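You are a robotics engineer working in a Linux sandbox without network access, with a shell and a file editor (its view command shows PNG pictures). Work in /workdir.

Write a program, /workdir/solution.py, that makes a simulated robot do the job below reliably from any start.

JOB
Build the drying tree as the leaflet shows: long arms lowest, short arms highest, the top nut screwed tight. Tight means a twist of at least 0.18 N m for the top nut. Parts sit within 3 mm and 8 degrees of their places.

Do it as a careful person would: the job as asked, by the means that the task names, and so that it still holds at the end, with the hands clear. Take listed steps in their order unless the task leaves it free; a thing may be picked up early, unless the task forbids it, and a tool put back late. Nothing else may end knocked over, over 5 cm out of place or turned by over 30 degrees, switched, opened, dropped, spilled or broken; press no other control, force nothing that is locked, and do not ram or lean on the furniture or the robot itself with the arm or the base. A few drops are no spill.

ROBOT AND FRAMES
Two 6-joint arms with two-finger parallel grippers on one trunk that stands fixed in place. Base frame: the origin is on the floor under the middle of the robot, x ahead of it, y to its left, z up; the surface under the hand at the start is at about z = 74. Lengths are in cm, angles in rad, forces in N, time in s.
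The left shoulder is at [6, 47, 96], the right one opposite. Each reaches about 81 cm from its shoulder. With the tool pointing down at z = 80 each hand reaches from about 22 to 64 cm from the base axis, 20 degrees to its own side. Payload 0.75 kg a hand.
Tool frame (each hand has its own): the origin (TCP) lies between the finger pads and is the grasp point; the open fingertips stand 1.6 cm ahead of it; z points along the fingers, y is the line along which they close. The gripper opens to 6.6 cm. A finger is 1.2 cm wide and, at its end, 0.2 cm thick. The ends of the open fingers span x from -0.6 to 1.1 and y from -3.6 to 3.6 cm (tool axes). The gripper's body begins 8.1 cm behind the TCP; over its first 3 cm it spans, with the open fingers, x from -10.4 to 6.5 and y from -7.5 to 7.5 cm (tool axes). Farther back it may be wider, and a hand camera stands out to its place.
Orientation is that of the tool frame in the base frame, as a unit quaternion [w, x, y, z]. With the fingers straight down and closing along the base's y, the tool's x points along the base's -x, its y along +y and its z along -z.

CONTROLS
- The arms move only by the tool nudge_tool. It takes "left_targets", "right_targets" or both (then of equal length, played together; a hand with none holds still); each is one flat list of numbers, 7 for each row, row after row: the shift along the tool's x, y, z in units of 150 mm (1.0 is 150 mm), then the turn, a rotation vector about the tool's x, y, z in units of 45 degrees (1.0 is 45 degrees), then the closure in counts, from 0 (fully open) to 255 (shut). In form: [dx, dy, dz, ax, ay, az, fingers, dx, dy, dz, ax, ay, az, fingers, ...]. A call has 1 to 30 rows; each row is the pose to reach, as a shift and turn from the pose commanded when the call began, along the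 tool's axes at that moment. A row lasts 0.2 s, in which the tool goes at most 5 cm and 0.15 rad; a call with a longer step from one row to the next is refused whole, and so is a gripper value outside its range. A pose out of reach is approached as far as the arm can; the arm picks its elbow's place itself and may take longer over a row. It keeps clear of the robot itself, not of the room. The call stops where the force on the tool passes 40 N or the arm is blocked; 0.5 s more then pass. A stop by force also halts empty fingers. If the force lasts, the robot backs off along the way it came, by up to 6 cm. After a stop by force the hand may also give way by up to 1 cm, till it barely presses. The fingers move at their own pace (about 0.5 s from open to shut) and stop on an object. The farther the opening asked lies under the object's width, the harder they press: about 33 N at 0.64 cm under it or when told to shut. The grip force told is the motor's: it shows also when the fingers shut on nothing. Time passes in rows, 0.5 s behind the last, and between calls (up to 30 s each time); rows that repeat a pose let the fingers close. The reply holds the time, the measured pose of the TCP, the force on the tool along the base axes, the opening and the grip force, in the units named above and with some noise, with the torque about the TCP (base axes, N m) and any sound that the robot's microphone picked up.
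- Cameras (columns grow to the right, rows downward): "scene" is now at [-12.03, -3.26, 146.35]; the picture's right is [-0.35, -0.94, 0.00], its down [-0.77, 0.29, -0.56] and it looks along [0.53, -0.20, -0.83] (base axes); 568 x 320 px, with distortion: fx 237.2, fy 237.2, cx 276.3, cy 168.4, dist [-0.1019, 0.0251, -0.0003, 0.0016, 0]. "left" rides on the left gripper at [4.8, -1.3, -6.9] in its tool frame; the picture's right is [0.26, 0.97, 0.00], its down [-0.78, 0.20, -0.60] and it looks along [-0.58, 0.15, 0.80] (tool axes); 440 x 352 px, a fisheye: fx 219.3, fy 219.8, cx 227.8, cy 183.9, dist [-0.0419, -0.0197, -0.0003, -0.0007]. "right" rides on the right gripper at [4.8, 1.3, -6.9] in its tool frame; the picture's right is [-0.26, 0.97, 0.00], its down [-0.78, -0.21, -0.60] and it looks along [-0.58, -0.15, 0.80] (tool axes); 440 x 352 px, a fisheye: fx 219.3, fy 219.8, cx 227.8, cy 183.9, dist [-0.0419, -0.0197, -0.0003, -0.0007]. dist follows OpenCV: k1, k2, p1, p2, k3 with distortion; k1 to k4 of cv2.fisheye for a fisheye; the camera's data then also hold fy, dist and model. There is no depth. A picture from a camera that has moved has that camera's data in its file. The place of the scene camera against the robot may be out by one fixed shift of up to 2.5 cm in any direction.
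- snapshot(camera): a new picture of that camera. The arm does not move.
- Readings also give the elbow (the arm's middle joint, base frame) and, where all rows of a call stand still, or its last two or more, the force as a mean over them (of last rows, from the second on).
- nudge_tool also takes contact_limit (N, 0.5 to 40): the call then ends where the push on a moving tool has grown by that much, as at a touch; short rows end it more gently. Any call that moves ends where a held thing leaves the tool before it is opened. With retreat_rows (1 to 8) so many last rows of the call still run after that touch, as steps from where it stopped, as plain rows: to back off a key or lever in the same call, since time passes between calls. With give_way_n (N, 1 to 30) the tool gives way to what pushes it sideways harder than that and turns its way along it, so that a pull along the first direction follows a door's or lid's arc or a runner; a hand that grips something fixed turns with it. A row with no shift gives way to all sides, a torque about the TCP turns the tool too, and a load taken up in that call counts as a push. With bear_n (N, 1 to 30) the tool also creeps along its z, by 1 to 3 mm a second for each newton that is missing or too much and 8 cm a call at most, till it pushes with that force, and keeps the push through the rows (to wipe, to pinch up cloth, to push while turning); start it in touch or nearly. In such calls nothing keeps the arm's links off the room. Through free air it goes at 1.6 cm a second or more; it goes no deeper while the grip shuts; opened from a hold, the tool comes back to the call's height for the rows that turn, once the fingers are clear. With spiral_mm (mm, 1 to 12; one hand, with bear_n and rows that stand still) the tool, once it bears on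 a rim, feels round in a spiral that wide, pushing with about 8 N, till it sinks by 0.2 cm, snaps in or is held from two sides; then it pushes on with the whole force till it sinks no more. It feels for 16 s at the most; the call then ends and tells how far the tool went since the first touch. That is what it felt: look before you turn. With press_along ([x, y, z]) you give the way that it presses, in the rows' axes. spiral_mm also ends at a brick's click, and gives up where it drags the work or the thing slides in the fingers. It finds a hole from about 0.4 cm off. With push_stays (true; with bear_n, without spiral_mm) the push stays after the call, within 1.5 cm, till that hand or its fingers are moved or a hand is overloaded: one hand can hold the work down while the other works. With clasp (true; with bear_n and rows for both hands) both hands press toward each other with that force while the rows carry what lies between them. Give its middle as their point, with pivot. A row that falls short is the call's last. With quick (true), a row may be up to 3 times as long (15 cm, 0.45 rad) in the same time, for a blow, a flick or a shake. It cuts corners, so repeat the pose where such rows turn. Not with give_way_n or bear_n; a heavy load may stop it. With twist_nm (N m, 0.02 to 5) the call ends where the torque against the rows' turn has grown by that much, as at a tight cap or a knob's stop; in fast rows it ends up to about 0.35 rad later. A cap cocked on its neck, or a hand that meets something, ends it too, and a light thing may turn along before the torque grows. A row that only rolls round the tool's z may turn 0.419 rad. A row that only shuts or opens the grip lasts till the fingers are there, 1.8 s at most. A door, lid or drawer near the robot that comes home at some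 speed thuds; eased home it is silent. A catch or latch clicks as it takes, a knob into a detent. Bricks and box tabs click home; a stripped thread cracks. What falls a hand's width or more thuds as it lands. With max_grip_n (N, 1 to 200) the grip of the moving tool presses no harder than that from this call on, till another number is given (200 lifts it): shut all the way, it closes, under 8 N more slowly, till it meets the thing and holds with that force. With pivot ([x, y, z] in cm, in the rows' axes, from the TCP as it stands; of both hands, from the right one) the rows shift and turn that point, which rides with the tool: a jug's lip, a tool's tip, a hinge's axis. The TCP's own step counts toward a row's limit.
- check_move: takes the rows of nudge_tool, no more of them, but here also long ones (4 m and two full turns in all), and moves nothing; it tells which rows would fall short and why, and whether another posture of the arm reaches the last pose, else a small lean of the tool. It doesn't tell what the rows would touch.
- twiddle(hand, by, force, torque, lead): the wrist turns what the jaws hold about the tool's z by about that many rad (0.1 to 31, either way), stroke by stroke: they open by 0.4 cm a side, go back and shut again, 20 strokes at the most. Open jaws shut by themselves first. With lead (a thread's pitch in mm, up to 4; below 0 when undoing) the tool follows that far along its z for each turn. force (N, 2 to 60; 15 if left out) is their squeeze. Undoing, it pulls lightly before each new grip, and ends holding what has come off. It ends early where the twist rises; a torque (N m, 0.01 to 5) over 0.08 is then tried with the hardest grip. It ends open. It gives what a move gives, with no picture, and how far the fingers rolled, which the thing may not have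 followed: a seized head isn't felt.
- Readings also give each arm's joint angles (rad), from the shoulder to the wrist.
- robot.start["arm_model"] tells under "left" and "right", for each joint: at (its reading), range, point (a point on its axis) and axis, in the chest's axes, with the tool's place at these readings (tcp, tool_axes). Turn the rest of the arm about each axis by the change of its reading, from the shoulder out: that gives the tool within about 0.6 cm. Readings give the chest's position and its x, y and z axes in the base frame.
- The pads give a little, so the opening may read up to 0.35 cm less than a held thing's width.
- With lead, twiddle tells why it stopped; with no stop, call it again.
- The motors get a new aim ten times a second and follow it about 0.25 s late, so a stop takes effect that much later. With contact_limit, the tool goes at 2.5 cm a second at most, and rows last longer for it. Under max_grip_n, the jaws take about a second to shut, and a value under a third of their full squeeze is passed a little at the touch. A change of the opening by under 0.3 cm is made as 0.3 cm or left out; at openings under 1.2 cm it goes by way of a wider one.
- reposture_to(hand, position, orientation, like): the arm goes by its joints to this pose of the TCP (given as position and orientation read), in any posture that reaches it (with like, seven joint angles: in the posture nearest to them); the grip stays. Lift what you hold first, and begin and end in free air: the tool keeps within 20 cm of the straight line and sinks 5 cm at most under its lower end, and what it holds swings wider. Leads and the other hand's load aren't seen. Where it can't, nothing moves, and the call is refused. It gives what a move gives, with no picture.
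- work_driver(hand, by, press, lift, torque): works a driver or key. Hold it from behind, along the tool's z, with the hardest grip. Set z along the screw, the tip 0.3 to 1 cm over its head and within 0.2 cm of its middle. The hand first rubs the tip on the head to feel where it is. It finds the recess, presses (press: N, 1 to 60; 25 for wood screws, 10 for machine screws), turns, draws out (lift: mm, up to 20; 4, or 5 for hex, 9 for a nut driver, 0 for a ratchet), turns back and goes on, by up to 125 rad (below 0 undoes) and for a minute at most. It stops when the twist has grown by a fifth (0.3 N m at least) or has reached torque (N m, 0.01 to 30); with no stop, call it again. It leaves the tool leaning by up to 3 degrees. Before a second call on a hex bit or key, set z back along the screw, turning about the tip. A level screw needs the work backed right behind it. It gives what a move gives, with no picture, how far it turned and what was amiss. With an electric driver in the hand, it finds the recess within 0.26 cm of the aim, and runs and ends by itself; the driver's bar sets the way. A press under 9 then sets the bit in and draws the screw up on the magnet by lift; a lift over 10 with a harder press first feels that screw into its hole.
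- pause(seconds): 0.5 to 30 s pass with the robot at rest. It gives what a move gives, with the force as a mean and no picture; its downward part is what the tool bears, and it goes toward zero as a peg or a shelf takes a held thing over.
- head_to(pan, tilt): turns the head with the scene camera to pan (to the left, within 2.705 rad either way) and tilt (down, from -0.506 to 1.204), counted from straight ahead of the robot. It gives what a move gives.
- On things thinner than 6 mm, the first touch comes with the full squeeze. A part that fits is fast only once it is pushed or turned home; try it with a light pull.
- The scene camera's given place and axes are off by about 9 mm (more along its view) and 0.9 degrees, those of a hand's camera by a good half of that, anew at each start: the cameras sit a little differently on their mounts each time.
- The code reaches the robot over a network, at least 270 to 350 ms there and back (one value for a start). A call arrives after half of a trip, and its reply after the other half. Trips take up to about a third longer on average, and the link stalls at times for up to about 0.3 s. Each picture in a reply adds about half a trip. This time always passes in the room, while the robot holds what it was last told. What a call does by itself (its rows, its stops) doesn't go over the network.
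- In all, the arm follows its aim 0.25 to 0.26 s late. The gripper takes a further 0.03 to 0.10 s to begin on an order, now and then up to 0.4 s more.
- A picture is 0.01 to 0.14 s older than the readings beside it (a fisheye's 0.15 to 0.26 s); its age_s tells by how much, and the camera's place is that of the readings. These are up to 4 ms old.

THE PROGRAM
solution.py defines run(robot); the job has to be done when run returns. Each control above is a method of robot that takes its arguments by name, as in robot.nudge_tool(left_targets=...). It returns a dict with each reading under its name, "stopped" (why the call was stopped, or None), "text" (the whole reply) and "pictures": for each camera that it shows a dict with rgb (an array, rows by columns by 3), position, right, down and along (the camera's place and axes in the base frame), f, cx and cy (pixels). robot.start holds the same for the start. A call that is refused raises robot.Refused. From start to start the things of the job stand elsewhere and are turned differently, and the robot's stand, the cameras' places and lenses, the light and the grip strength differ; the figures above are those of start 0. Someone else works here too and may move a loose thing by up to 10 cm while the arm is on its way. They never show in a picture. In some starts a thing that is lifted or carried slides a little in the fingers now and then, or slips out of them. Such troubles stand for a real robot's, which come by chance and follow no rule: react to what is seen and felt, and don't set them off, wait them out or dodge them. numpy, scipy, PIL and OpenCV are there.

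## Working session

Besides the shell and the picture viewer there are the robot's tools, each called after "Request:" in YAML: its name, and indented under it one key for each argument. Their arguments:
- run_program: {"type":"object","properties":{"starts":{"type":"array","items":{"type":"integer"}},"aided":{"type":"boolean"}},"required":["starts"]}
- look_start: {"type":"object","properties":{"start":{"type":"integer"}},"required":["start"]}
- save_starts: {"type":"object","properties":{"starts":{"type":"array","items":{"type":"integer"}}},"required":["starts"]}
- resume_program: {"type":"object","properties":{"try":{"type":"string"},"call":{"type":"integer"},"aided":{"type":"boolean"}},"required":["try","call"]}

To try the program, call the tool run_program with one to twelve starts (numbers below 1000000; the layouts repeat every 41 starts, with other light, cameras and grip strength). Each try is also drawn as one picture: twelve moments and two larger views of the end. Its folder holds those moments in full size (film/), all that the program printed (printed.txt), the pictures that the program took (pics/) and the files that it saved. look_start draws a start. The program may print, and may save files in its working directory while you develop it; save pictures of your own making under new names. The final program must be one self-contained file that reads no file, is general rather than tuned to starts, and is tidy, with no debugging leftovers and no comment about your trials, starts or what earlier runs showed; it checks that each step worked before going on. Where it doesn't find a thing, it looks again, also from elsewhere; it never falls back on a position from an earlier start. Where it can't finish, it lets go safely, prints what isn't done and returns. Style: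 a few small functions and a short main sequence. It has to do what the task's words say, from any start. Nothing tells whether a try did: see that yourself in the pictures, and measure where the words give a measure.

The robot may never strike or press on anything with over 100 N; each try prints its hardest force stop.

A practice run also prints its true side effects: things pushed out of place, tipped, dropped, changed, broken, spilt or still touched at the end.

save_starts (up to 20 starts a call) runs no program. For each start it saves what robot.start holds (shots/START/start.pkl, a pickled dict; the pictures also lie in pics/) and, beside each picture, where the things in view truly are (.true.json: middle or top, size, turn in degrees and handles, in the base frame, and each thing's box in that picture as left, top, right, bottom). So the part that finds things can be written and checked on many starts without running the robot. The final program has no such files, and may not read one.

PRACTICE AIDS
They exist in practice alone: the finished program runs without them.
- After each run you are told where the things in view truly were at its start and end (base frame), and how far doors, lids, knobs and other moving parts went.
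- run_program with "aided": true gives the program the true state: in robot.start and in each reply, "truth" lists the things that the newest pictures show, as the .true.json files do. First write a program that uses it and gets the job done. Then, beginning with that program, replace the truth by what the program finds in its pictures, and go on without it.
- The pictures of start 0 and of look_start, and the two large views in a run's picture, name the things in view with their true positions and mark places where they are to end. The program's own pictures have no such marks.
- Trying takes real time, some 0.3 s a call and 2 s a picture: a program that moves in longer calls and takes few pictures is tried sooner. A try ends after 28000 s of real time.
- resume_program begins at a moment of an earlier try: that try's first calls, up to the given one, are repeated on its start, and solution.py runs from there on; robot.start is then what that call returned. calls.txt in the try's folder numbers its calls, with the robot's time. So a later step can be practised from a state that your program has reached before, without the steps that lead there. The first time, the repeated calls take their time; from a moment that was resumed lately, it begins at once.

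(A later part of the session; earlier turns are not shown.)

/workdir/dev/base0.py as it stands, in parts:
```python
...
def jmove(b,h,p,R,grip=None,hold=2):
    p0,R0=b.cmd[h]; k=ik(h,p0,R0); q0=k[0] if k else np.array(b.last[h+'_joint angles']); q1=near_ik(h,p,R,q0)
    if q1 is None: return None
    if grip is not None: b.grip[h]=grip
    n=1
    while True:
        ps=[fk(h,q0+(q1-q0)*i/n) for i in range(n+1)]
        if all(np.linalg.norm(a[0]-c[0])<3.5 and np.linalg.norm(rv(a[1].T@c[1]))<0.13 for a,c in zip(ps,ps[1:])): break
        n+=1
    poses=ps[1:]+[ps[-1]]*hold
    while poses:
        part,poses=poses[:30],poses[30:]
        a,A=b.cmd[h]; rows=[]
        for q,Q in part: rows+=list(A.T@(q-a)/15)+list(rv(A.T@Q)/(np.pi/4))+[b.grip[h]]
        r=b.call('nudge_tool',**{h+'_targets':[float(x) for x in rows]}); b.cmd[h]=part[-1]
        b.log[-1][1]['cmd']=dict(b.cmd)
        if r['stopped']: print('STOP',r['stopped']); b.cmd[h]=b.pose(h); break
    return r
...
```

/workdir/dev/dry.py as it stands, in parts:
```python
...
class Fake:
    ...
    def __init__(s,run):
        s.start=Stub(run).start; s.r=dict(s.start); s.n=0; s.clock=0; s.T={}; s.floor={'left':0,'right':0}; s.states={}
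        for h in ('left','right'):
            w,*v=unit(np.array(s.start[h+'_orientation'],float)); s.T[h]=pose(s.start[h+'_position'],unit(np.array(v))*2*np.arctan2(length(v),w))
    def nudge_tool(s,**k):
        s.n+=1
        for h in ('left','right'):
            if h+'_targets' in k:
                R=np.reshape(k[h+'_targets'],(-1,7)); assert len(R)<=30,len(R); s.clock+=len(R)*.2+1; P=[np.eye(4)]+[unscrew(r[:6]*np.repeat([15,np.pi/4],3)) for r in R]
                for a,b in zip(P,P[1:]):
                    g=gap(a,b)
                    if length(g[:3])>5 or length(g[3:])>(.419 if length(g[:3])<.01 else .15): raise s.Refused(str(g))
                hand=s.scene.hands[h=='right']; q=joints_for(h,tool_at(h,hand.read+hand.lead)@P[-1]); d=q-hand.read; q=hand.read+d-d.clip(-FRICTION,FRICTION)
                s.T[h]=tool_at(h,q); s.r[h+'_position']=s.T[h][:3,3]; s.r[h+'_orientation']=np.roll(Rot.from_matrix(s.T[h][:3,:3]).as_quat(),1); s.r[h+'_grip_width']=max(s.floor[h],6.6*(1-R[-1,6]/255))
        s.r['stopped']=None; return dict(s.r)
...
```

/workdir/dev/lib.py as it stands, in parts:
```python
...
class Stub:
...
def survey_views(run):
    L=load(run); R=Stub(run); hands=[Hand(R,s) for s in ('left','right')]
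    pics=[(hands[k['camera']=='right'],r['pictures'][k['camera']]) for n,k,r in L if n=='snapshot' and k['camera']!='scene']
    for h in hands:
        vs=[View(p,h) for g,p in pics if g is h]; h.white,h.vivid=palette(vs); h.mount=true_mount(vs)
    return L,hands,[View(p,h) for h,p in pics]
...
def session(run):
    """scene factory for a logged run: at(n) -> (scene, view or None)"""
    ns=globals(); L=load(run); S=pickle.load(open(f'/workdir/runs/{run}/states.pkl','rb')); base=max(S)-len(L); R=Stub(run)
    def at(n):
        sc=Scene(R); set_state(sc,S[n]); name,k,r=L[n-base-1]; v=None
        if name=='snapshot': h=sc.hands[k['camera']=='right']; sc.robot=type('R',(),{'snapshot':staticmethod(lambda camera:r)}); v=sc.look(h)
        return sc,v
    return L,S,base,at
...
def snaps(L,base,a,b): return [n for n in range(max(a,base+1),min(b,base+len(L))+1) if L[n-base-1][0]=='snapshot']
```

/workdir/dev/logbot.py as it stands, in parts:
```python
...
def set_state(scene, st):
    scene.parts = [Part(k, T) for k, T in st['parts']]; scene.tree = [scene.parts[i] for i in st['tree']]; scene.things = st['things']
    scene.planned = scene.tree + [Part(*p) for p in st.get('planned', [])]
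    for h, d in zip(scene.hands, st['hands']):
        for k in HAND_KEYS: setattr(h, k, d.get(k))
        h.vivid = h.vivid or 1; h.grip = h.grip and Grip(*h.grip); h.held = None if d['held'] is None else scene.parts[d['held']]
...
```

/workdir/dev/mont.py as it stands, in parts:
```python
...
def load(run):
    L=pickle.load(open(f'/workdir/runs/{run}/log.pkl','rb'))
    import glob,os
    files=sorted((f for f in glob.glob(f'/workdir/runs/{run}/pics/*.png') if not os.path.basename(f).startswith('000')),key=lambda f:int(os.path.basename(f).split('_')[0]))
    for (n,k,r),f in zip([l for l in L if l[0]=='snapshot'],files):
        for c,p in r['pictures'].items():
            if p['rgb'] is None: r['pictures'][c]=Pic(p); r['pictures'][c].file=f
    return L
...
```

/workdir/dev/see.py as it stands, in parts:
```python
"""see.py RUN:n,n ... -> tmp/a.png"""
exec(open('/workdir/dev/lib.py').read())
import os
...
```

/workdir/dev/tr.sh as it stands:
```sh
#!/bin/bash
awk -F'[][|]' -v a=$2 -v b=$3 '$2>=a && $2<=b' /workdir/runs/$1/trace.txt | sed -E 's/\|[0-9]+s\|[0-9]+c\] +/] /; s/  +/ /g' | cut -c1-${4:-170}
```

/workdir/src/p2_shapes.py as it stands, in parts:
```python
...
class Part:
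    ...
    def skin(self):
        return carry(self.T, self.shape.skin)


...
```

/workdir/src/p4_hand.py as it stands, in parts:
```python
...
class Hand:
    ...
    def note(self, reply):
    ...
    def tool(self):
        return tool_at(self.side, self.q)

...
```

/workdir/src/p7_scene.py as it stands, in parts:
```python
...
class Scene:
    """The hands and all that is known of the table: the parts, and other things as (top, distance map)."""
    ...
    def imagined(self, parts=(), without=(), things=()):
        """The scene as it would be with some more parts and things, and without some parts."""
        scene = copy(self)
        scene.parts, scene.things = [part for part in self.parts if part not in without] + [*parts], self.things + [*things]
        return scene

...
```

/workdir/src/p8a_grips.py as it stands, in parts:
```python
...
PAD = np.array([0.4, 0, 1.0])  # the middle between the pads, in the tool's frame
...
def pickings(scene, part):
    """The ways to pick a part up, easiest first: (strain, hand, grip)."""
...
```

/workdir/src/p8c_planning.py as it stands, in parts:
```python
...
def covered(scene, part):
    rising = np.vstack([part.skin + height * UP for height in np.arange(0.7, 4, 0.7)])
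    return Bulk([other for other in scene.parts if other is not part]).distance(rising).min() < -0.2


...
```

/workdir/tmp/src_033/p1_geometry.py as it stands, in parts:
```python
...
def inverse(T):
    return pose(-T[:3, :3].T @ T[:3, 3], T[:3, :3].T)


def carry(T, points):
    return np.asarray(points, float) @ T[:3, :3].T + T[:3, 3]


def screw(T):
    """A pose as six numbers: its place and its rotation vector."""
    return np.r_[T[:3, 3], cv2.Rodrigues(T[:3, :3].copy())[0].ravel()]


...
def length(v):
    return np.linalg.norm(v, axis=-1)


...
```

```bash
cd /workdir && cat dev/see.py; cat > dev/calls.py <<'E'
exec(open('/workdir/dev/lib.py').read())
run,a,b=sys.argv[1],int(sys.argv[2]),int(sys.argv[3])
L=pickle.load(open(f'/workdir/runs/{run}/log.pkl','rb')); S=pickle.load(open(f'/workdir/runs/{run}/states.pkl','rb')); base=max(S)-len(L)
for n in range(a,b+1):
    name,k,r=L[n-base-1]
    if name=='snapshot': print(n,'snap',k['camera']); continue
    s='left' if 'left_targets' in k else 'right'; R=np.reshape(k[s+'_targets'],(-1,7)); o={x:y for x,y in k.items() if 'targets' not in x}
    print(n,s[0],len(R),'cmd',(R[-1,:6]*np.repeat([15,.785],3)).round(2),int(R[-1,6]),o or '','pos',np.array(r[s+'_position']),'q5',r[s+'_joint angles'][-1],'w',r[s+'_grip_width'],'F',np.array(r[s+'_force']).round(0),'tz',r[s+'_torque'][2],(r['stopped'] or '')[:70])
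E
python3 dev/calls.py 034_start14 1300 1312; python3 dev/calls.py 034_start17 1422 1428; python3 dev/calls.py 034_start18 1430 1445
```

```text
"""see.py RUN:n,n ... -> tmp/a.png"""
exec(open('/workdir/dev/lib.py').read())
import os
ims=[]; box=eval(os.environ.get('BOX','(130,90,330,290)')); s=int(os.environ.get('S',2))
for arg in sys.argv[1:]:
    run,ns=arg.split(':'); L,S,base,at=session(run)
    ns=snaps(L,base,*map(int,ns.split('-'))) if '-' in ns else map(int,ns.split(','))
    for n in ns:
        sc,v=at(n); h=v.hand
        ims.append(shot(v,[p for p in sc.parts if p is not h.held and length(p.middle-v.eye)<30],[p for p in sc.parts if p is not h.held],h.held and Part(h.held.kind,h.hold),box,s,n))
mont(ims,int(os.environ.get('C',4)))
1300 l 5 cmd [0. 0. 0. 0. 0. 0.] 255 {'max_grip_n': 8} pos [ 30.73   7.26 108.8 ] q5 2.299 w 3.31 F [ 4. -7.  5.] tz 0.02 
1301 l 14 cmd [ 0.    0.    0.   -0.   -0.   -1.68] 255 {'twist_nm': 0.12} pos [ 30.64   7.41 108.83] q5 -2.292 w 3.24 F [-4.  7. -0.] tz 0.12 
1302 l 4 cmd [-0.09 -0.07  0.06  0.   -0.   -0.01] 255  pos [ 30.65   7.36 108.82] q5 -2.292 w 3.24 F [ 0. -2. -0.] tz 0.04 
1303 l 5 cmd [0. 0. 0. 0. 0. 0.] 88  pos [ 30.6    7.32 108.81] q5 -2.292 w 4.34 F [ 1. -1. -0.] tz 0.03 
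1304 l 14 cmd [ 0.    0.    0.    0.   -0.    1.69] 88  pos [ 30.49   7.45 108.78] q5 2.3 w 4.34 F [-4.  4. -4.] tz -0.08 
1305 snap left
1306 l 5 cmd [ 0.2  -0.18  0.75 -0.01 -0.    0.  ] 88  pos [ 30.54   7.29 108.63] q5 2.3 w 4.34 F [-1.  1.  1.] tz -0.04 
1307 l 5 cmd [0. 0. 0. 0. 0. 0.] 255 {'max_grip_n': 8} pos [ 30.56   7.25 108.58] q5 2.3 w 3.26 F [-1.  0.  2.] tz 0.09 
1308 l 14 cmd [ 0.    0.    0.   -0.    0.   -1.68] 255 {'twist_nm': 0.12} pos [ 30.47   7.3  108.56] q5 1.019 w 3.28 F [-4.  5. -3.] tz -0.02 stopped in row 4 (left hand): the torque grew by the amount asked; the
1309 l 4 cmd [0. 0. 0. 0. 0. 0.] 255  pos [ 30.47   7.3  108.57] q5 1.021 w 3.28 F [-4.  5. -3.] tz 0.01 
1310 l 5 cmd [0. 0. 0. 0. 0. 0.] 88  pos [ 30.55   7.2  108.4 ] q5 1.023 w 4.28 F [ 4. -7.  4.] tz 0.02 
1311 l 6 cmd [ 0.    0.    0.   -0.   -0.   -1.28] 88  pos [ 30.55   7.17 108.44] q5 2.295 w 4.27 F [ 2. -5.  2.] tz -0.08 
1312 snap left
1422 l 5 cmd [ 0.29  0.03  0.48 -0.03  0.01  0.01] 88  pos [ 30.39   7.56 108.58] q5 2.258 w 4.28 F [-4.  6. -2.] tz 0.02 
1423 l 5 cmd [0. 0. 0. 0. 0. 0.] 255 {'max_grip_n': 8} pos [ 30.4    7.54 108.58] q5 2.26 w 3.37 F [-3.  2.  2.] tz -0.1 
1424 l 14 cmd [ 0.    0.    0.   -0.    0.   -1.69] 255 {'twist_nm': 0.12} pos [ 30.76   7.59 108.31] q5 -2.318 w 3.25 F [-3.  2.  0.] tz 0.21 
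1425 l 4 cmd [ 0.22 -0.24 -0.42 -0.01  0.01 -0.01] 255  pos [ 30.8    7.63 108.33] q5 -2.32 w 3.25 F [-3.  3. -1.] tz 0.15 
1426 l 5 cmd [0. 0. 0. 0. 0. 0.] 88  pos [ 30.8    7.66 108.61] q5 -2.32 w 4.35 F [-3.  6. -4.] tz 0.04 
1427 l 14 cmd [ 0.    0.    0.   -0.   -0.    1.69] 88  pos [ 30.83   7.62 108.36] q5 2.255 w 4.35 F [ 1. -3.  1.] tz -0.14 
1428 snap left
1430 r 5 cmd [ 0.19 -0.    0.51 -0.02 -0.02  0.01] 88  pos [ 31.02  -8.21 109.11] q5 -2.334 w 4.26 F [-6. -9. -6.] tz -0.02 
1431 r 5 cmd [0. 0. 0. 0. 0. 0.] 255 {'max_grip_n': 8} pos [ 31.09  -8.18 108.94] q5 -2.334 w 3.31 F [ -7. -10.  -2.] tz 0.02 
1432 r 14 cmd [ 0.    0.    0.   -0.   -0.   -1.69] 255 {'twist_nm': 0.12} pos [ 30.82  -7.98 108.76] q5 2.075 w 3.27 F [-2. -3.  1.] tz 0.08 stopped in row 13 (right hand): the torque grew by the amount asked; t
1433 r 4 cmd [0. 0. 0. 0. 0. 0.] 255  pos [ 30.83  -7.96 108.76] q5 2.072 w 3.27 F [-2. -2.  0.] tz 0.07 
1434 r 5 cmd [0. 0. 0. 0. 0. 0.] 88  pos [ 30.71  -7.95 108.8 ] q5 2.072 w 4.22 F [-2. -1.  2.] tz 0.03 
1435 r 14 cmd [ 0.    0.    0.    0.   -0.    1.88] 88  pos [ 32.28  -8.56 108.42] q5 -2.311 w 4.26 F [ 1. -5. -7.] tz -0.69 
1436 snap right
1437 r 5 cmd [ 0.6   1.56 -1.02  0.01  0.02  0.06] 88  pos [ 32.02  -8.93 109.21] q5 -2.321 w 4.26 F [6. 9. 4.] tz 0.06 
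1438 r 5 cmd [ 0.4  -0.36  1.12 -0.02 -0.02  0.  ] 88  pos [ 31.99  -8.98 108.9 ] q5 -2.32 w 4.26 F [ -8. -10.  -6.] tz -0.07 
1439 r 5 cmd [-0.42  0.39 -1.1   0.02  0.02 -0.  ] 88  pos [ 32.    -9.09 108.96] q5 -2.321 w 4.26 F [-1.  1. -2.] tz -0.04 
1440 r 5 cmd [0. 0. 0. 0. 0. 0.] 255 {'max_grip_n': 8} pos [ 31.99  -9.18 109.25] q5 -2.321 w 3.31 F [-1. -2.  0.] tz -0.07 
1441 r 14 cmd [ 0.   0.   0.   0.  -0.  -1.7] 255 {'twist_nm': 0.12} pos [ 31.97  -9.16 109.39] q5 2.262 w 3.31 F [ 0. -0.  0.] tz 0.07 
1442 r 4 cmd [ 0.1   0.19  0.4   0.01  0.   -0.01] 255  pos [ 32.02  -9.1  109.36] q5 2.262 w 3.31 F [2. 2. 2.] tz 0.05 
1443 r 5 cmd [0. 0. 0. 0. 0. 0.] 88  pos [ 32.    -9.02 109.34] q5 2.255 w 4.33 F [3. 5. 4.] tz -0.07 
1444 r 14 cmd [ 0.    0.    0.   -0.   -0.    1.69] 88  pos [ 32.24  -9.34 109.4 ] q5 -2.33 w 4.33 F [2. 2. 2.] tz -0.05 
1445 snap right
```

```bash
cd /workdir && python3 dev/see.py 034_start14:1305-1312 034_start17:1428-1428 034_start18:1429-1445
```

```text
(no output)
```

View /workdir/tmp/a.png

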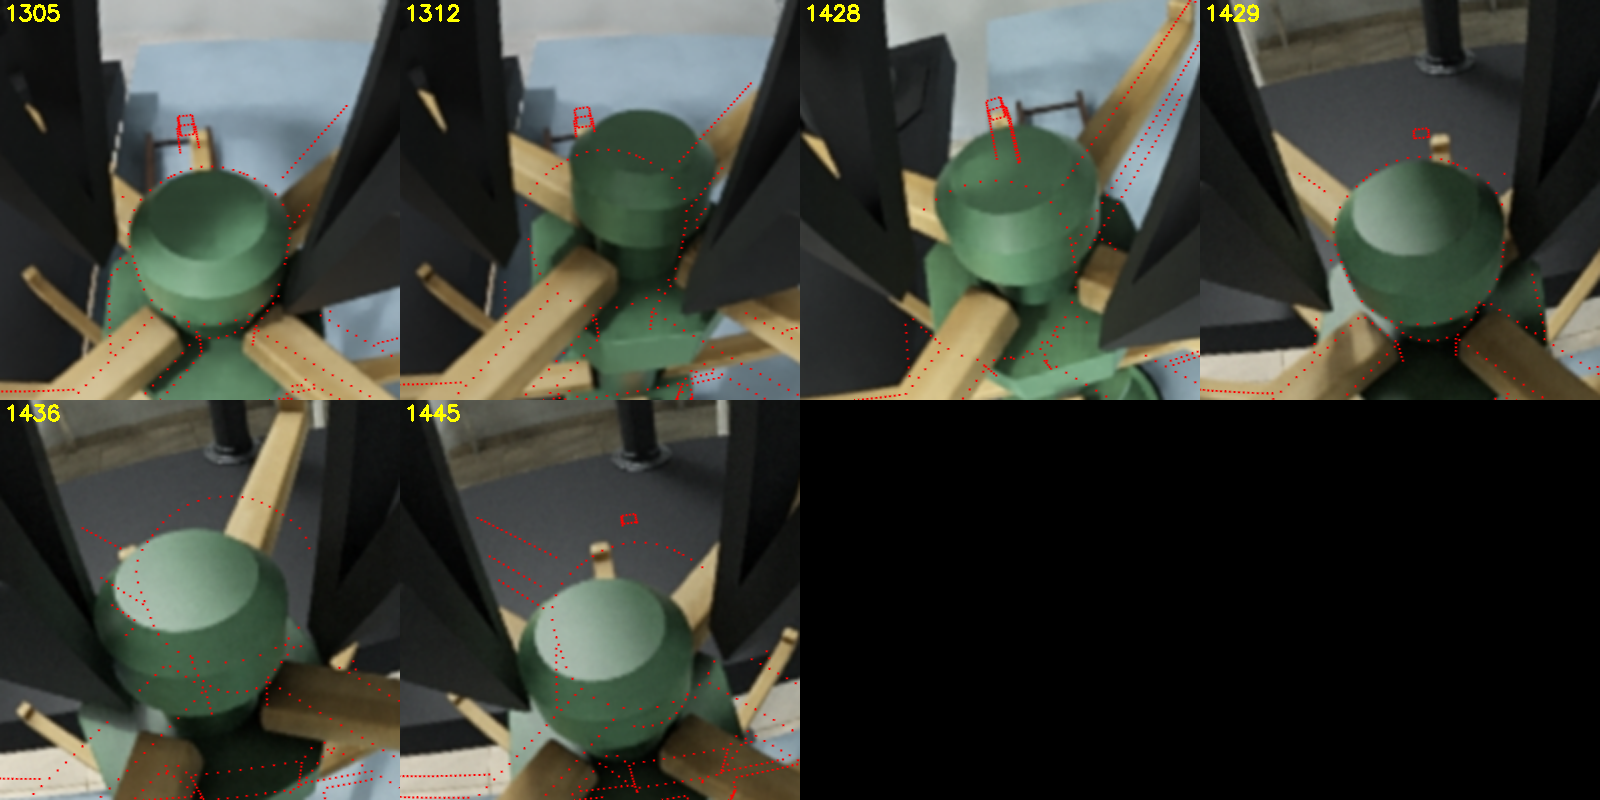

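```bash
cd /workdir && dev/tr.sh 034_start12 590 650; python3 dev/calls.py 034_start12 602 614 | cut -c1-140;  dev/tr.sh 034_start12 985 1010;  python3 dev/calls.py 034_start12 996 1008 | cut -c1-140; dev/tr.sh 034_start12 1118 1150; dev/tr.sh 034_start16 930 955; dev/tr.sh 034_start11 1325 1348
```

```text
[593] slid [0.09 0.04 0.11] [-0. -0.2 0.1] F [ 0.2 3.1 12.9]
[597] height left 0.50 share 0.77 views 1
[601] height left 0.22 share 0.70 views 3
[601] 9 post
[603] take post@68,-12,80 right tilt 34 w1.2 fit at [0. 0. 8.9]
[607] near post [ 0.24 -0.13 -0.15] [ 0.2 -0.7 1.6] share 0.87/1
[609] near post [ 0.01 0.01 -0.11] [-0. -0.1 0.8] share 0.85/2
[614] TROUBLE Lost: the post was missed by the jaws <build add_part fetch lift take_from_table take>
[641] looked again, missing {}
[641] 9 post
[641] take post@68,-12,80 right tilt 45 w1.2 fit at [ 0. -0. 8.9]
[644] near post [ 0.33 0.07 -0.09] [ 0.4 -1. -0.5] share 0.86/1
[646] near post [0. 0.01 0.02] [ 0.1 -0.2 0.2] share 0.82/2
[650] taken pad off [ 0.07 -0. 0.03] turn [ 0. -2.4 -0. ] w 1.1
602 l 21 cmd [ -9.91 -32.18  -3.02   0.16  -0.03  -2.12] 170  pos [43.19 36.27 98.47] q5 -1.395 w 2.2 F [ 7. -2.  1.] tz -0.06 
603 l 21 cmd [ 22.01 -14.99  -0.83   0.06   0.09  -2.11] 170  pos [31.53 60.31 99.5 ] q5 -0.063 w 2.2 F [6. 2. 1.] tz -0.06 
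604 r 5 cmd [0. 0. 0. 0. 0. 0.] 0 {'max_grip_n': 200} pos [ 32.22 -59.92  99.55] q5 -0.033 w 6.57 F [ 2. -1.  0.] tz 0.09 
605 r 23 cmd [-10.81  56.72   7.42  -0.58   0.42   1.87] 0  pos [ 65.52 -13.53  90.79] q5 2.765 w 6.57 F [-11.  -6.  -0.] tz 0.07 
606 r 5 cmd [-2.38  0.26  2.68  0.01  0.02 -0.  ] 0  pos [ 65.41 -13.51  87.36] q5 2.724 w 6.57 F [5. 3. 2.] tz -0.02 
607 snap right
608 r 5 cmd [-0.51  0.19  3.05  0.02  0.01 -0.02] 146  pos [ 66.4  -12.75  84.7 ] q5 2.677 w 2.77 F [-3. -1.  2.] tz -0.02 
609 snap right
610 r 3 cmd [ 0.17 -0.59  1.31  0.   -0.   -0.01] 146  pos [ 66.83 -12.33  83.55] q5 2.683 w 2.77 F [-12.  -6.   2.] tz 0.05 
611 r 4 cmd [ 0.12 -0.14  1.01  0.01  0.04 -0.  ] 146  pos [ 67.24 -11.65  82.76] q5 2.658 w 2.77 F [-12.  -7.   2.] tz -0.05 
612 r 5 cmd [0. 0. 0. 0. 0. 0.] 255  pos [ 67.36 -11.53  82.82] q5 2.648 w 2.43 F [4. 3. 1.] tz -0.02 
613 r 5 cmd [0. 0. 0. 0. 0. 0.] 146  pos [ 67.29 -11.59  82.65] q5 2.646 w 2.85 F [-7. -4.  0.] tz 0.03 
614 r 4 cmd [-0.    0.61 -4.45 -0.01  0.01 -0.  ] 146  pos [ 65.48 -13.54  84.93] q5 2.587 w 2.85 F [11.  6. -3.] tz -0.04 
[987] thread True pecks 1 -7,3,-58 >-20,9,-106
[988] slid [-0.09 0.06 0.01] [ 0.1 -0.1 -0.2] F [ 5.74 -7.89 1.76]
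[992] height left 0.22 share 0.74 views 1
[996] height left 0.13 share 0.64 views 3
[996] 15 top post
[997] take top post@71,-17,79 right tilt 45 w1.2 fit at [-0. -0. 8.7]
[1001] near top post [ 0.27 0.06 -0.1 ] [-0.3 -0.6 2.5] share 0.66/1
[1003] near top post [ 0. 0.04 -0.13] [0.2 0. 2.1] share 0.64/2
[1008] TROUBLE Lost: the top post was missed by the jaws <build add_part fetch lift take_from_table take>
996 snap left
997 l 22 cmd [ 1.26 55.88  3.02 -0.01 -0.09 -0.29] 170  pos [31.03 60.02 99.15] q5 -0.061 w 2.2 F [4. 2. 2.] tz 0.09 
998 r 5 cmd [0. 0. 0. 0. 0. 0.] 0 {'max_grip_n': 200} pos [ 31.8  -59.82  99.26] q5 -0.059 w 6.57 F [ 5. -2.  0.] tz -0.05 
999 r 21 cmd [-16.79  52.23   8.54  -0.73   0.53   1.81] 0  pos [ 68.23 -19.35  90.64] q5 2.367 w 6.57 F [-8. -2.  0.] tz 0.12 
1000 r 5 cmd [-4.32  0.33  3.37 -0.    0.    0.01] 0  pos [ 68.32 -19.52  86.13] q5 2.243 w 6.57 F [1. 1. 2.] tz 0.02 
1001 snap right
1002 r 5 cmd [ 0.59 -0.73  2.36  0.03  0.02 -0.04] 146  pos [ 69.11 -18.07  84.15] q5 2.218 w 2.77 F [-11.  -4.   1.] tz 0.0 
1003 snap right
1004 r 3 cmd [-0.15  0.33  1.39  0.02  0.   -0.02] 146  pos [ 69.92 -17.45  83.05] q5 2.208 w 2.77 F [-11.  -3.   2.] tz -0.09 
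1005 r 4 cmd [-0.13 -0.05  1.01  0.    0.05  0.01] 146  pos [ 70.32 -16.91  82.44] q5 2.136 w 2.77 F [-6. -1.  3.] tz 0.04 
1006 r 5 cmd [0. 0. 0. 0. 0. 0.] 255  pos [ 70.34 -16.9   82.43] q5 2.126 w 2.43 F [-11.  -4.   4.] tz -0.05 
1007 r 5 cmd [0. 0. 0. 0. 0. 0.] 146  pos [ 70.35 -16.94  82.44] q5 2.131 w 2.85 F [ 4.  2. -0.] tz 0.0 
1008 r 5 cmd [ 0.23  0.55 -4.66 -0.    0.01  0.01] 146  pos [ 68.32 -19.62  84.  ] q5 1.988 w 2.85 F [12.  3. -3.] tz 0.0 
[1118] TROUBLE Lost: the top post was missed by the jaws <build add_part fetch lift take_from_table take>
[1134] looked again, missing {}
[1134] 15 top post
[1134] take top post@71,-18,79 right tilt 34 w1.2 fit at [ 0. -0. 8.7]
[1138] near top post [ 0.25 0.22 -0.08] [ 0.6 -0.3 4.1] share 0.57/1
[1140] near top post [-0. 0.03 -0.04] [ 0.3 -0.1 1.2] share 0.61/2
[1150] taken pad off [ 0.18 -0. 0.48] turn [ 0. -2.1 0. ] w 1.1
[931] thread True pecks 3 23,12,8 9,10,4 12,10,-54 >14,10,-138
[936] slid [-0.02 0.07 0.08] [ 0.3 -0.4 -0. ] F [-3.1 -3.2 5.2]
[940] height left -0.01 share 0.71 views 1
[940] 16 hub
[940] take hub@57,-11,75 right tilt 23 w5.9 fit at [-0. 0. 1.2]
[948] near hub [ 0.11 -0.04 -0.02] [ 0. -0.3 0.1] share 0.94/1
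[950] near hub [0.01 0. 0. ] [ 0. -0.2 -0. ] share 0.47/2
[955] TROUBLE Lost: the hub was missed by the jaws <build add_part fetch lift take_from_table take>
[1325] slid [0.08 0.13 0.05] [ 0.1 0.1 -0.1] F [ 0.8 1.3 10.7]
[1329] height left 0.23 share 0.70 views 1
[1334] height left 0.16 share 0.71 views 3
[1334] 15 top post
[1334] take top post@62,-34,79 right tilt 0 w1.2 fit at [0. 0. 8.7]
[1340] near top post [-0.04 -0.04 -0.28] [ 0.3 -0.3 0.4] share 0.49/1
[1342] near top post [ 0.03 -0.02 -0.05] [ 0. -0.1 -0.4] share 0.50/2
[1348] TROUBLE Lost: the top post was missed by the jaws <build add_part fetch lift take_from_table take>
```

```bash
cd /workdir && for x in "12 1035" "12 1061" "12 1089" "12 1116" "11 1346" "16 953"; do set -- $x; python3 dev/calls.py 034_start$1 $(($2-1)) $2 | cut -c1-140; done; dev/tr.sh 034_start12 1020 1118 | grep -v TROU; cat > tmp/q1.py <<'E'
exec(open('/workdir/dev/lib.py').read())
for run,n,m in (('034_start12',609,611),('034_start12',1003,1005),('034_start11',1342,1345),('034_start16',950,952)):
    L,S,base,at=session(run); sc,v=at(n); h=v.hand; p=min(sc.loose,key=lambda p:length(p.middle-h.tool[:3,3])); h.note(L[m-base-1][2])
    print(run,p.kind,p.T[:3,3],'pad in part',carry(inverse(p.T)@h.tool,PAD),'tips',carry(inverse(p.T)@h.tool,[[.91,0,1.745],[-.09,0,1.58]]),'offs',np.degrees(h.offset).round(1), screw(inverse(h.stated_mount)@h.mount))
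E
python3 tmp/q1.py; python3 dev/see.py 034_start12:607,609,1001,1003 034_start11:1340,1342 034_start16:948,950
```

```text
1034 r 4 cmd [ 0.61 -0.02  0.1  -0.    0.02  0.01] 146  pos [ 70.81 -16.29  83.08] q5 -0.752 w 2.81 F [-2. -1.  2.] tz -0.05 
1035 r 5 cmd [0. 0. 0. 0. 0. 0.] 255  pos [ 70.82 -16.29  83.09] q5 -0.754 w 2.32 F [2. 2. 2.] tz -0.01 
1060 r 4 cmd [-0.31  0.13  1.07 -0.    0.05 -0.  ] 146  pos [ 70.35 -16.9   82.52] q5 2.149 w 2.81 F [-5. -2.  2.] tz -0.01 
1061 r 5 cmd [0. 0. 0. 0. 0. 0.] 255  pos [ 70.38 -16.83  82.56] q5 2.149 w 2.36 F [-4. -2.  3.] tz 0.08 
1088 r 4 cmd [ 0.45 -0.05  0.11 -0.    0.01  0.01] 146  pos [ 71.23 -16.28  83.09] q5 -0.702 w 2.81 F [4. 0. 2.] tz 0.09 
1089 r 5 cmd [ 0. -0.  0.  0.  0.  0.] 255  pos [ 71.19 -16.21  83.21] q5 -0.702 w 0.91 F [-7. -3.  2.] tz 0.02 
1115 r 4 cmd [ 1.14  0.02 -0.67 -0.    0.02 -0.01] 146  pos [ 70.16 -17.16  82.22] q5 2.234 w 2.81 F [-1.  0. -1.] tz -0.02 
1116 r 5 cmd [0. 0. 0. 0. 0. 0.] 255  pos [ 70.16 -17.15  82.23] q5 2.234 w 2.43 F [ 3.  1. -0.] tz -0.04 
1345 r 4 cmd [ 0.15  0.08  0.08 -0.    0.01 -0.  ] 146  pos [ 61.56 -34.13  82.94] q5 -0.967 w 2.81 F [5. 2. 1.] tz -0.13 
1346 r 5 cmd [0. 0. 0. 0. 0. 0.] 255  pos [ 61.56 -34.15  82.94] q5 -0.967 w 2.45 F [2. 1. 2.] tz -0.01 
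952 r 4 cmd [-0.25  0.03  1.03  0.    0.02  0.  ] 0  pos [ 56.53 -11.42  75.77] q5 2.281 w 6.6 F [-2. -1.  2.] tz 0.02 
953 r 5 cmd [0. 0. 0. 0. 0. 0.] 255  pos [ 56.47 -11.41  75.68] q5 2.276 w 0.0 F [-2. -2.  2.] tz 0.02 
[1026] looked again, missing {}
[1026] 15 top post
[1026] take top post@71,-17,79 right tilt 45 w1.2 fit at [-0. 0. 8.7]
[1029] near top post [ 0.34 -0.07 0.04] [-0. 1. -2.2] share 0.74/1
[1031] near top post [-0.02 -0.03 -0.02] [-0.1 0.6 1. ] share 0.68/2
[1053] looked again, missing {}
[1053] 15 top post
[1053] take top post@71,-17,79 right tilt 43 w1.2 fit at [-0. -0. 8.7]
[1056] near top post [ 0.5 0.17 -0.08] [-0.4 -1.8 1.8] share 0.59/1
[1058] near top post [ 0.04 -0. -0.08] [ 0.2 -0.3 1. ] share 0.60/2
[1080] looked again, missing {}
[1080] 15 top post
[1080] take top post@71,-17,79 right tilt 45 w1.2 fit at [-0. 0. 8.7]
[1083] near top post [ 0.35 -0.15 0.08] [ 0.1 1.1 -3. ] share 0.69/1
[1085] near top post [ 0.01 -0.02 -0.07] [-0.1 1.2 1.2] share 0.64/2
[1107] looked again, missing {}
[1107] 15 top post
[1107] take top post@71,-17,79 right tilt 42 w1.2 fit at [-0. -0. 8.7]
[1110] near top post [ 0.03 0.05 -0.23] [ 0.2 -2. 0.5] share 0.50/1
[1112] near top post [0.24 0.04 0.02] [ 0.3 -1.7 2.6] share 0.58/2
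034_start12 post [ 68.17 -11.93  73.86] pad in part [ 0.03 -0.05  8.65] tips [[ 0.88 -0.04  8.34]
 [-0.03 -0.05  7.9 ]] offs [-1.3 -0.2 -0.5  1.5  1.7 -2.4] [ 0.15 -0.34 -0.99  0.    0.   -0.01]
034_start12 top post [ 71.35 -17.03  73.9 ] pad in part [-0.01 -0.07  8.67] tips [[ 0.89 -0.04  8.55]
 [ 0.09 -0.07  7.92]] offs [-1.3 -0.2 -0.5  1.5  1.7 -2.4] [ 0.15 -0.34 -0.99  0.    0.   -0.01]
034_start11 top post [ 61.82 -34.37  73.73] pad in part [0.02 0.   8.57] tips [[-0.49  0.02  7.82]
 [ 0.51  0.01  7.99]] offs [-2.   0.1 -1.   5.7 -0.1 -0.3] [-0.51  0.07  0.11  0.   -0.01 -0.01]
034_start16 hub [ 56.92 -11.29  73.97] pad in part [0.2  0.02 1.25] tips [[ 0.76  0.56  0.79]
 [ 0.06 -0.13  0.52]] offs [-0.8  0.1 -0.8  0.8  1.7 -0.5] [-0.18 -0.15 -0.24  0.01 -0.01  0.01]
```

View /workdir/tmp/a.png

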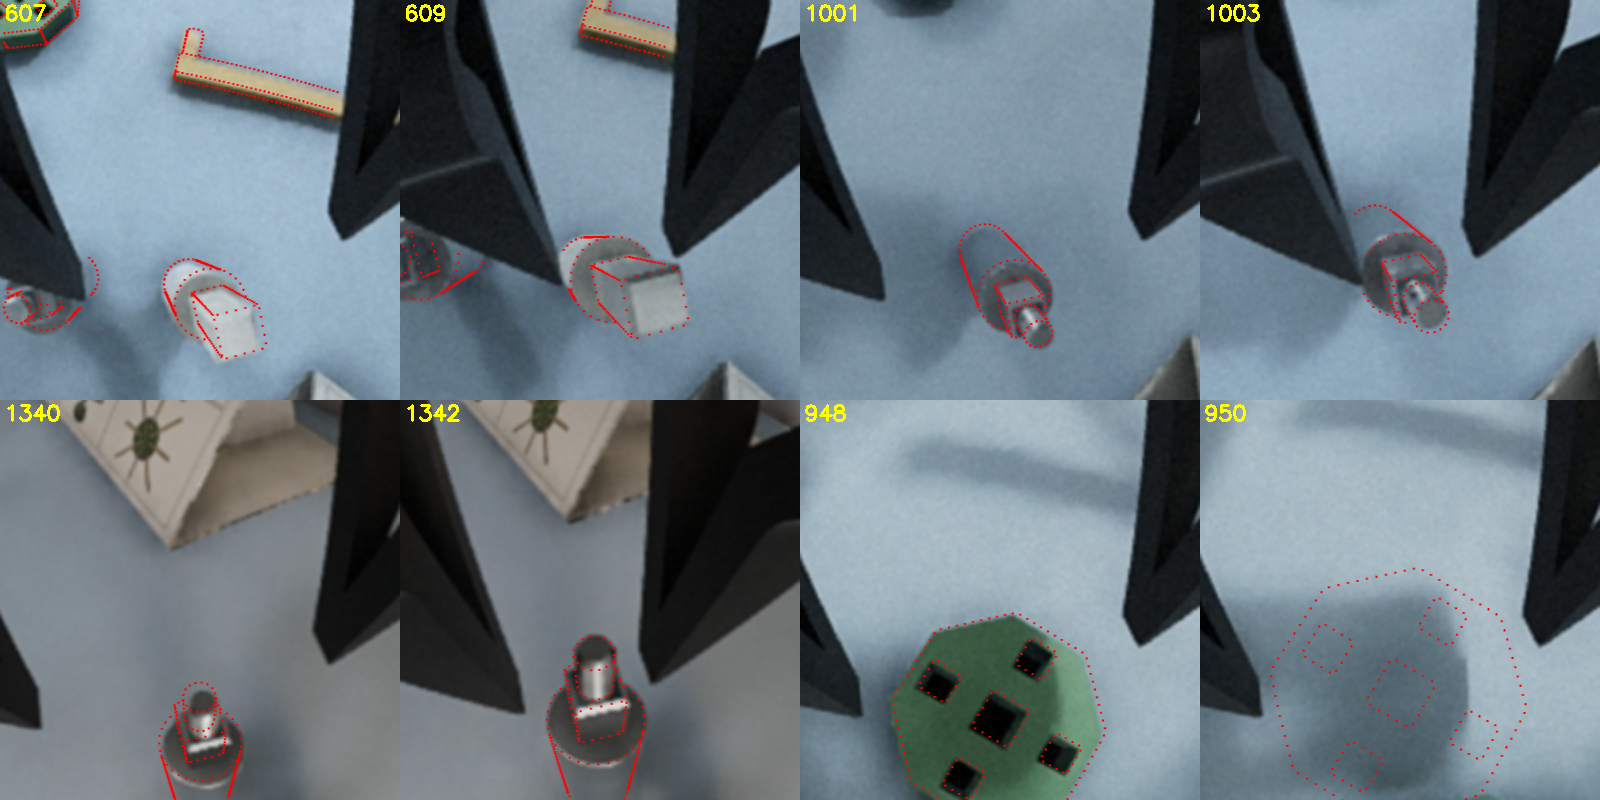

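```bash
cd /workdir && dev/tr.sh 034_start11 100 190 130 | head -14; echo; dev/tr.sh 034_start11 600 900 140 | grep -v 'near\|hold sh'; python3 dev/calls.py 034_start11 663 667 | cut -c1-140;  dev/tr.sh 034_start11 645 667 140
```

```text
[101] near medium arm [-0. -0. 0.02] [-0. 0.1 -0.1] share 0.83/4
[105] taken pad off [-0.06 -0.02 0. ] turn [-0. 0.1 0. ] w 1.09
[107] hold share 0.68/1 pad [0.04 0.1 0.02] turn [-0. -0.8 -0.2] w 1.08
[111] hold share 0.83/1 pad [ 0.02 0. -0. ] turn [0. 0.1 0. ] w 1.08
[116] put medium arm@58,-50,75(up 0.0)
[116] take foot@54,-4,77 right tilt 34 w2.6 fit at [-0. -0. 2.2]
[121] near foot [ 0.17 -0.19 -0.05] [-0.1 -0.6 1.5] share 0.92/1
[123] near foot [-0.02 -0.01 -0.02] [ 0. -0. 1.1] share 0.92/2
[126] taken pad off [0.12 0.05 0.1 ] turn [ 0. -2.7 -0. ] w 2.54
[137] near foot [ 0.02 0.06 -0.03] [-0.1 -0.5 5.3] share 0.84/1
[144] TROUBLE Lost: the foot is not where it was seen <build place_foot drag examine find_near>
[174] looked again, missing {}
[174] 1 foot
[174] site [31.12 -7.87 -0.18] from [50.66 0.6 -0.26]

[602] height left 0.13 share 0.75 views 3
[602] 8 long arm
[602] take long arm@36,19,77 left tilt 23 w1.2 - at [14.8 0. 0.9]
[619] taken pad off [-0.03 0. -0.17] turn [ 0. -1.8 0. ] w 1.09
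[623] take long arm@35,9,87(up 0.9) right tilt 19 w1.2 fit at [0.5 0. 0.8]
[649] take long arm@56,1,84(up 0.9) right tilt 20 w1.2 fit at [0.5 0. 0.8]
[665] taken pad off [-0.02 0. -0.08] turn [0. 3.2 0. ] w 1.04
[667] TROUBLE Dropped: the long arm has slipped from the right hand <build add_part fetch hand_over let_go jaws play>
[701] looked again, missing {}
[701] 8 long arm
[701] take hub@53,-24,75 right tilt 0 w5.9 fit at [0. 0. 1.2]
[709] taken pad off [-0.07 -0.07 -0.08] turn [ 0. -0.1 0. ] w 5.78
[722] put hub@53,-18,75
[722] take post@64,-24,80 right tilt 23 w2.6 - at [-0. -0. 5.5]
[734] taken pad off [-0.05 -0.11 -0.01] turn [-0. -1.5 -0. ] w 2.45
[747] put post@62,-24,80
[747] take post@62,-24,80 right tilt 11 w1.2 fit at [-0. 0. 8.9]
[761] taken pad off [-0.06 0. -0.14] turn [ 0. -0.3 0. ] w 1.09
[771] hold SLID share 0.75/1 pad [ 0.2 -0.01 0.63] turn [ 0.3 -10. 0. ] w 1.08
[777] put post@48,-53,80
[780] take medium arm@35,23,77 left tilt 0 w1.2 fit at [0.5 0. 0.8]
[793] taken pad off [ 0.04 0. -0.02] turn [ 0. -0.2 0. ] w 1.08
[804] put medium arm@54,22,75
[804] take medium arm@54,22,75 left tilt 4 w1.2 fit at [0.5 0. 0.8]
[817] taken pad off [ 0.07 0. -0.04] turn [ 0. -0.8 0. ] w 1.08
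[826] put medium arm@51,21,75
[826] TROUBLE Trouble: the long arm cannot be taken so that it can be fitted <build add_part fetch>
[891] tree moved [-0.43 0.06 -0.25] [-0.3 0.3 0.8] share 0.71/5
[891] looked again, missing {}
[891] 8 long arm
[891] take long arm@57,1,75(up 0.0) right tilt 34 w1.2 - at [ 3. -0.2 0.6]
663 r 4 cmd [ 0.2   0.06 -0.25 -0.    0.01 -0.02] 146  pos [55.25 -6.36 86.56] q5 -0.963 w 2.81 F [ 8.  7. -1.] tz 0.0 
664 r 4 cmd [-0.19 -0.09 -0.15  0.   -0.01  0.  ] 146  pos [55.2  -6.28 86.68] q5 -0.97 w 2.81 F [ 6.  6. -2.] tz -0.06 
665 r 5 cmd [0. 0. 0. 0. 0. 0.] 255  pos [55.22 -6.21 86.74] q5 -0.97 w 1.04 F [8. 8. 0.] tz -0.09 
666 l 4 cmd [ 0.42 -0.59 -0.46  0.01  0.01 -0.  ] 255  pos [54.22  7.92 83.7 ] q5 1.995 w 1.08 F [-4.  4.  0.] tz -0.01 
667 l 5 cmd [0. 0. 0. 0. 0. 0.] 146  pos [54.22  7.93 83.7 ] q5 1.997 w 2.78 F [-4.  2.  1.] tz 0.02 stopped in row 1 (right hand): the held
[649] hold share 0.52/1 pad [0.01 0.05 0.05] turn [-0.2 3.3 0.3] w 1.08
[649] take long arm@56,1,84(up 0.9) right tilt 20 w1.2 fit at [0.5 0. 0.8]
[652] near long arm [-0.24 0.19 -0.71] [-0.9 -0.9 -0.1] share 0.89/1
[656] near long arm [ 0.02 0.14 -1.21] [-1.5 -1.8 -0.2] share 0.82/3
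[659] near long arm [ 0.02 0.14 -1.2 ] [-1.3 -1.8 -0.1] share 0.84/4
[665] taken pad off [-0.02 0. -0.08] turn [0. 3.2 0. ] w 1.04
[667] TROUBLE Dropped: the long arm has slipped from the right hand <build add_part fetch hand_over let_go jaws play>
```

```bash
cd /workdir && dev/tr.sh 034_start13 1170 1345 140 | grep -v 'near\|hold sh'; python3 dev/calls.py 034_start13 1187 1192 | cut -c1-140
```

```text
[1171] taken pad off [-0.2 0. 0.18] turn [ 0. -0.4 0. ] w 1.09
[1176] handover True
[1180] hold SLID share 0.72/1 pad [0.23 0. 0.3 ] turn [-0. 0. 0.] w 1.09
[1185] lined up left tilt 0 room 0.02
[1185] base moved [ 0.36 0.07 -0.11] [-1.3 -1.5 -0.2] tilt [-0.4 0.2] share 0.75/3
[1189] thread True pecks 1 27,-10,-75 >29,-5,-114
[1190] slid [ 0.15 -0.1 -0.13] [ 0. 0. -0.3] F [ 6.73 -10.15 5.15]
[1192] TROUBLE Trouble: a move of the left hand was refused: row 4 steps farther than a row can; nothing moved <build add_part put_on push_h
[1255] tree moved [-0.24 -0.61 -0.46] [-0.1 0.3 0.6] share 0.71/5
[1255] looked again, missing {}
[1255] 20 short arm
[1255] take nut@54,19,76 left tilt 0 w3.3 - at [0. 0. 2.6]
[1263] taken pad off [-0.06 0. -0.15] turn [0. 0.1 0. ] w 3.26
[1273] put nut@53,21,76
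[1273] take nut@53,21,76 left tilt 0 w3.3 fit at [-0.4 0. 2.3]
[1281] taken pad off [-0.13 0. -0.12] turn [ 0. -0.7 0. ] w 3.23
[1290] put nut@53,20,76
[1290] take nut@53,20,76 left tilt 0 w3.3 - at [0. 0. 2.6]
[1299] taken pad off [0.02 0.01 0.01] turn [0. 0.2 0. ] w 3.23
[1308] put nut@53,22,76
[1308] take nut@53,22,76 left tilt 0 w3.3 fit at [-0.4 -0.2 2.3]
[1317] taken pad off [0.12 0.05 0.05] turn [0. 0.2 0. ] w 3.23
[1326] put nut@54,24,76
[1326] take nut@54,24,76 left tilt 0 w3.3 - at [0. 0. 2.6]
[1335] taken pad off [-0.12 -0.12 -0.05] turn [-0. 0.1 0. ] w 3.16
[1344] put nut@54,24,76
[1344] TROUBLE Trouble: the short arm cannot be taken so that it can be fitted <build add_part fetch>
1187 l 5 cmd [ 0.18  0.46 -0.88 -0.   -0.01 -0.  ] 255  pos [ 33.1    5.79 110.58] q5 0.442 w 1.09 F [ 0. -1. -2.] tz -0.01 
1188 l 8 cmd [-0.55 -0.34  2.5  -0.02  0.05  0.  ] 255  pos [ 33.51   5.28 108.85] q5 0.431 w 1.09 F [ 4. -5.  4.] tz -0.08 
1189 l 8 cmd [-0.25 -0.14  0.66 -0.01  0.01  0.  ] 255  pos [ 33.58   5.27 108.44] q5 0.435 w 1.09 F [-5.  9. -5.] tz -0.1 
1190 l 4 cmd [ 0.54  0.47 -0.13  0.03 -0.06  0.  ] 255  pos [ 33.39   5.5  107.71] q5 0.433 w 1.09 F [  8. -11.   6.] tz -0.03 
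1191 l 4 cmd [-0.06 -0.22  0.14 -0.   -0.    0.  ] 255  pos [ 33.34   5.56 107.71] q5 0.433 w 1.09 F [-1.  3. -2.] tz -0.07 
1192 l 5 cmd [0. 0. 0. 0. 0. 0.] 170  pos [ 33.3    5.63 107.74] q5 0.433 w 2.18 F [-3.  5. -5.] tz -0.02 
```

```bash
cd /workdir && cat > tmp/q1.py <<'E'
exec(open('/workdir/dev/lib.py').read())
run='034_start11'; L,S,base,at=session(run)
for n in (701,891):
    sc=Scene(Stub(run)); set_state(sc,S[n])
    for p in sc.loose:
        if p.kind=='long arm': print(n,p.T,p.skin[:,2].min(),covered(sc,p),len(pickings(sc,p)),len(pickings(sc.imagined(without=sc.loose),p)))
    print([np.degrees(h.offset) for h in sc.hands])
print([t for n,k,r in L[670:700] for t in r.get('truth',[]) if t['name']=='long arm' and t['centre'][2]<80][:1])
print([(n,L[n-1][1]['camera']) for n in snaps(L,base,667,701)])
E
python3 tmp/q1.py; dev/tr.sh 034_start11 623 648 140; BOX='(0,0,440,352)' S=1 python3 dev/see.py 034_start11:633-648
```

```text
701 [[ 0.22  0.04 -0.98 55.37]
 [ 0.98 -0.    0.22 -7.19]
 [ 0.   -1.   -0.04 74.4 ]
 [ 0.    0.    0.    1.  ]] 73.75347985894751 False 0 0
[array([-0.43,  0.23, -0.99, -0.79,  1.35, -3.35]), array([-1.99,  0.08, -0.99,  5.73, -0.11, -0.4 ])]
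891 [[ 0.22 -0.01 -0.98 55.11]
 [ 0.98  0.    0.22 -7.18]
 [-0.   -1.    0.01 74.59]
 [ 0.    0.    0.    1.  ]] 73.97164772837993 False 7 8
[array([-0.43,  0.23, -1.  , -0.74,  1.32, -3.35]), array([-1.98,  0.08, -0.99,  5.73, -0.15, -0.35])]
[{'name': 'long arm', 'centre': [56.5, 0.9, 74.6], 'size': [18.6, 1.2, 3.9], 'yaw': 77.0, 'tilt': 90, 'foot_top_z': [74.0, 75.2]}]
[(675, 'left'), (677, 'left'), (680, 'left'), (684, 'left'), (687, 'left'), (691, 'right'), (693, 'right'), (695, 'right'), (697, 'right'), (700, 'right')]
[623] hold share 0.53/1 pad [ 0.01 0.02 -0.08] turn [-0.1 0.1 0.1] w 1.08
[623] take long arm@35,9,87(up 0.9) right tilt 19 w1.2 fit at [0.5 0. 0.8]
[627] near long arm [ 0.66 0.15 -0.43] [ 0.1 -0.2 0.2] share 0.70/1
[631] near long arm [ 0.32 0.12 -1.01] [-1.2 -0.6 0. ] share 0.83/3
[634] near long arm [ 0.35 0.12 -1.03] [-1.2 0.1 -0. ] share 0.86/4
[644] hold share 0.48/1 pad [ 0.02 -0.02 -0.06] turn [ 0.1 -1.8 -0.1] w 1.08
```

```bash
cd /workdir && cat dev/det.py; python3 - <<'E'
import cv2
im=cv2.imread('/workdir/runs/034_start16/film.png'); print(im.shape)
E
ls runs/034_start16/film
```

```text
from lib import *
def detect(run):
    t=time.process_time(); L,hands,views=survey_views(run); rough_offsets(hands,views); P=[]
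    find_parts(views,P,groups=['foot','dish','hub']); calibrate(hands,P,views,.5); calibrate(hands,P,views,.2)
    things=obstacles(views,P); find_parts(views,P,things[-1][1]>1.5); calibrate(hands,P,views,.2); things=obstacles(views,P)
    miss=dict(missing(P))
    print(run,f'{time.process_time()-t:.0f}s',miss,compare(P,L),'nut',[p.T[:2,3] for p in P if p.kind=='nut'],'low',[(p.kind,round(p.share,2)) for p in P if p.share<.66],flush=True)
    pickle.dump(([(p.kind,p.T) for p in P],[(h.offset,h.mount,h.white,h.vivid) for h in hands],[v.T for v in views],things),open(f'/workdir/tmp/det_{run}.pkl','wb'))
def detected(run):
    L,hands,views=survey_views(run); P,H,V,things=pickle.load(open(f'/workdir/tmp/det_{run}.pkl','rb'))
    for h,d in zip(hands,H): h.offset,h.mount,h.white,h.vivid=d
    for v,T in zip(views,V): v.T=T
    return L,hands,views,[Part(*p) for p in P]
def ortho(views,P=(),h=0):
    acc=np.zeros((*SPOTS.shape[:2],3)); wt=np.zeros(SPOTS.shape[:2])+1e-6
    for v in views:
        s=layer(TABLE+h,SPOTS.reshape(-1,2)); px=v.project(s); w=(pick_out(v.without(P).clear,px)*(30/length(s-v.eye))**4).reshape(wt.shape)
        acc+=w[...,None]*(pick_out(v.rgb,px)/v.hand.white*180).reshape(acc.shape); wt+=w
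    return np.uint8((acc/wt[...,None]).clip(0,255))[...,::-1]
if __name__=='__main__':
    for run in sys.argv[1:]: detect(run)
(1000, 1280, 3)
00_0s.png
01_80s.png
02_141s.png
03_343s.png
04_556s.png
05_941s.png
06_1163s.png
07_1586s.png
08_1952s.png
09_2668s.png
10_3116s.png
11_3569s.png
```

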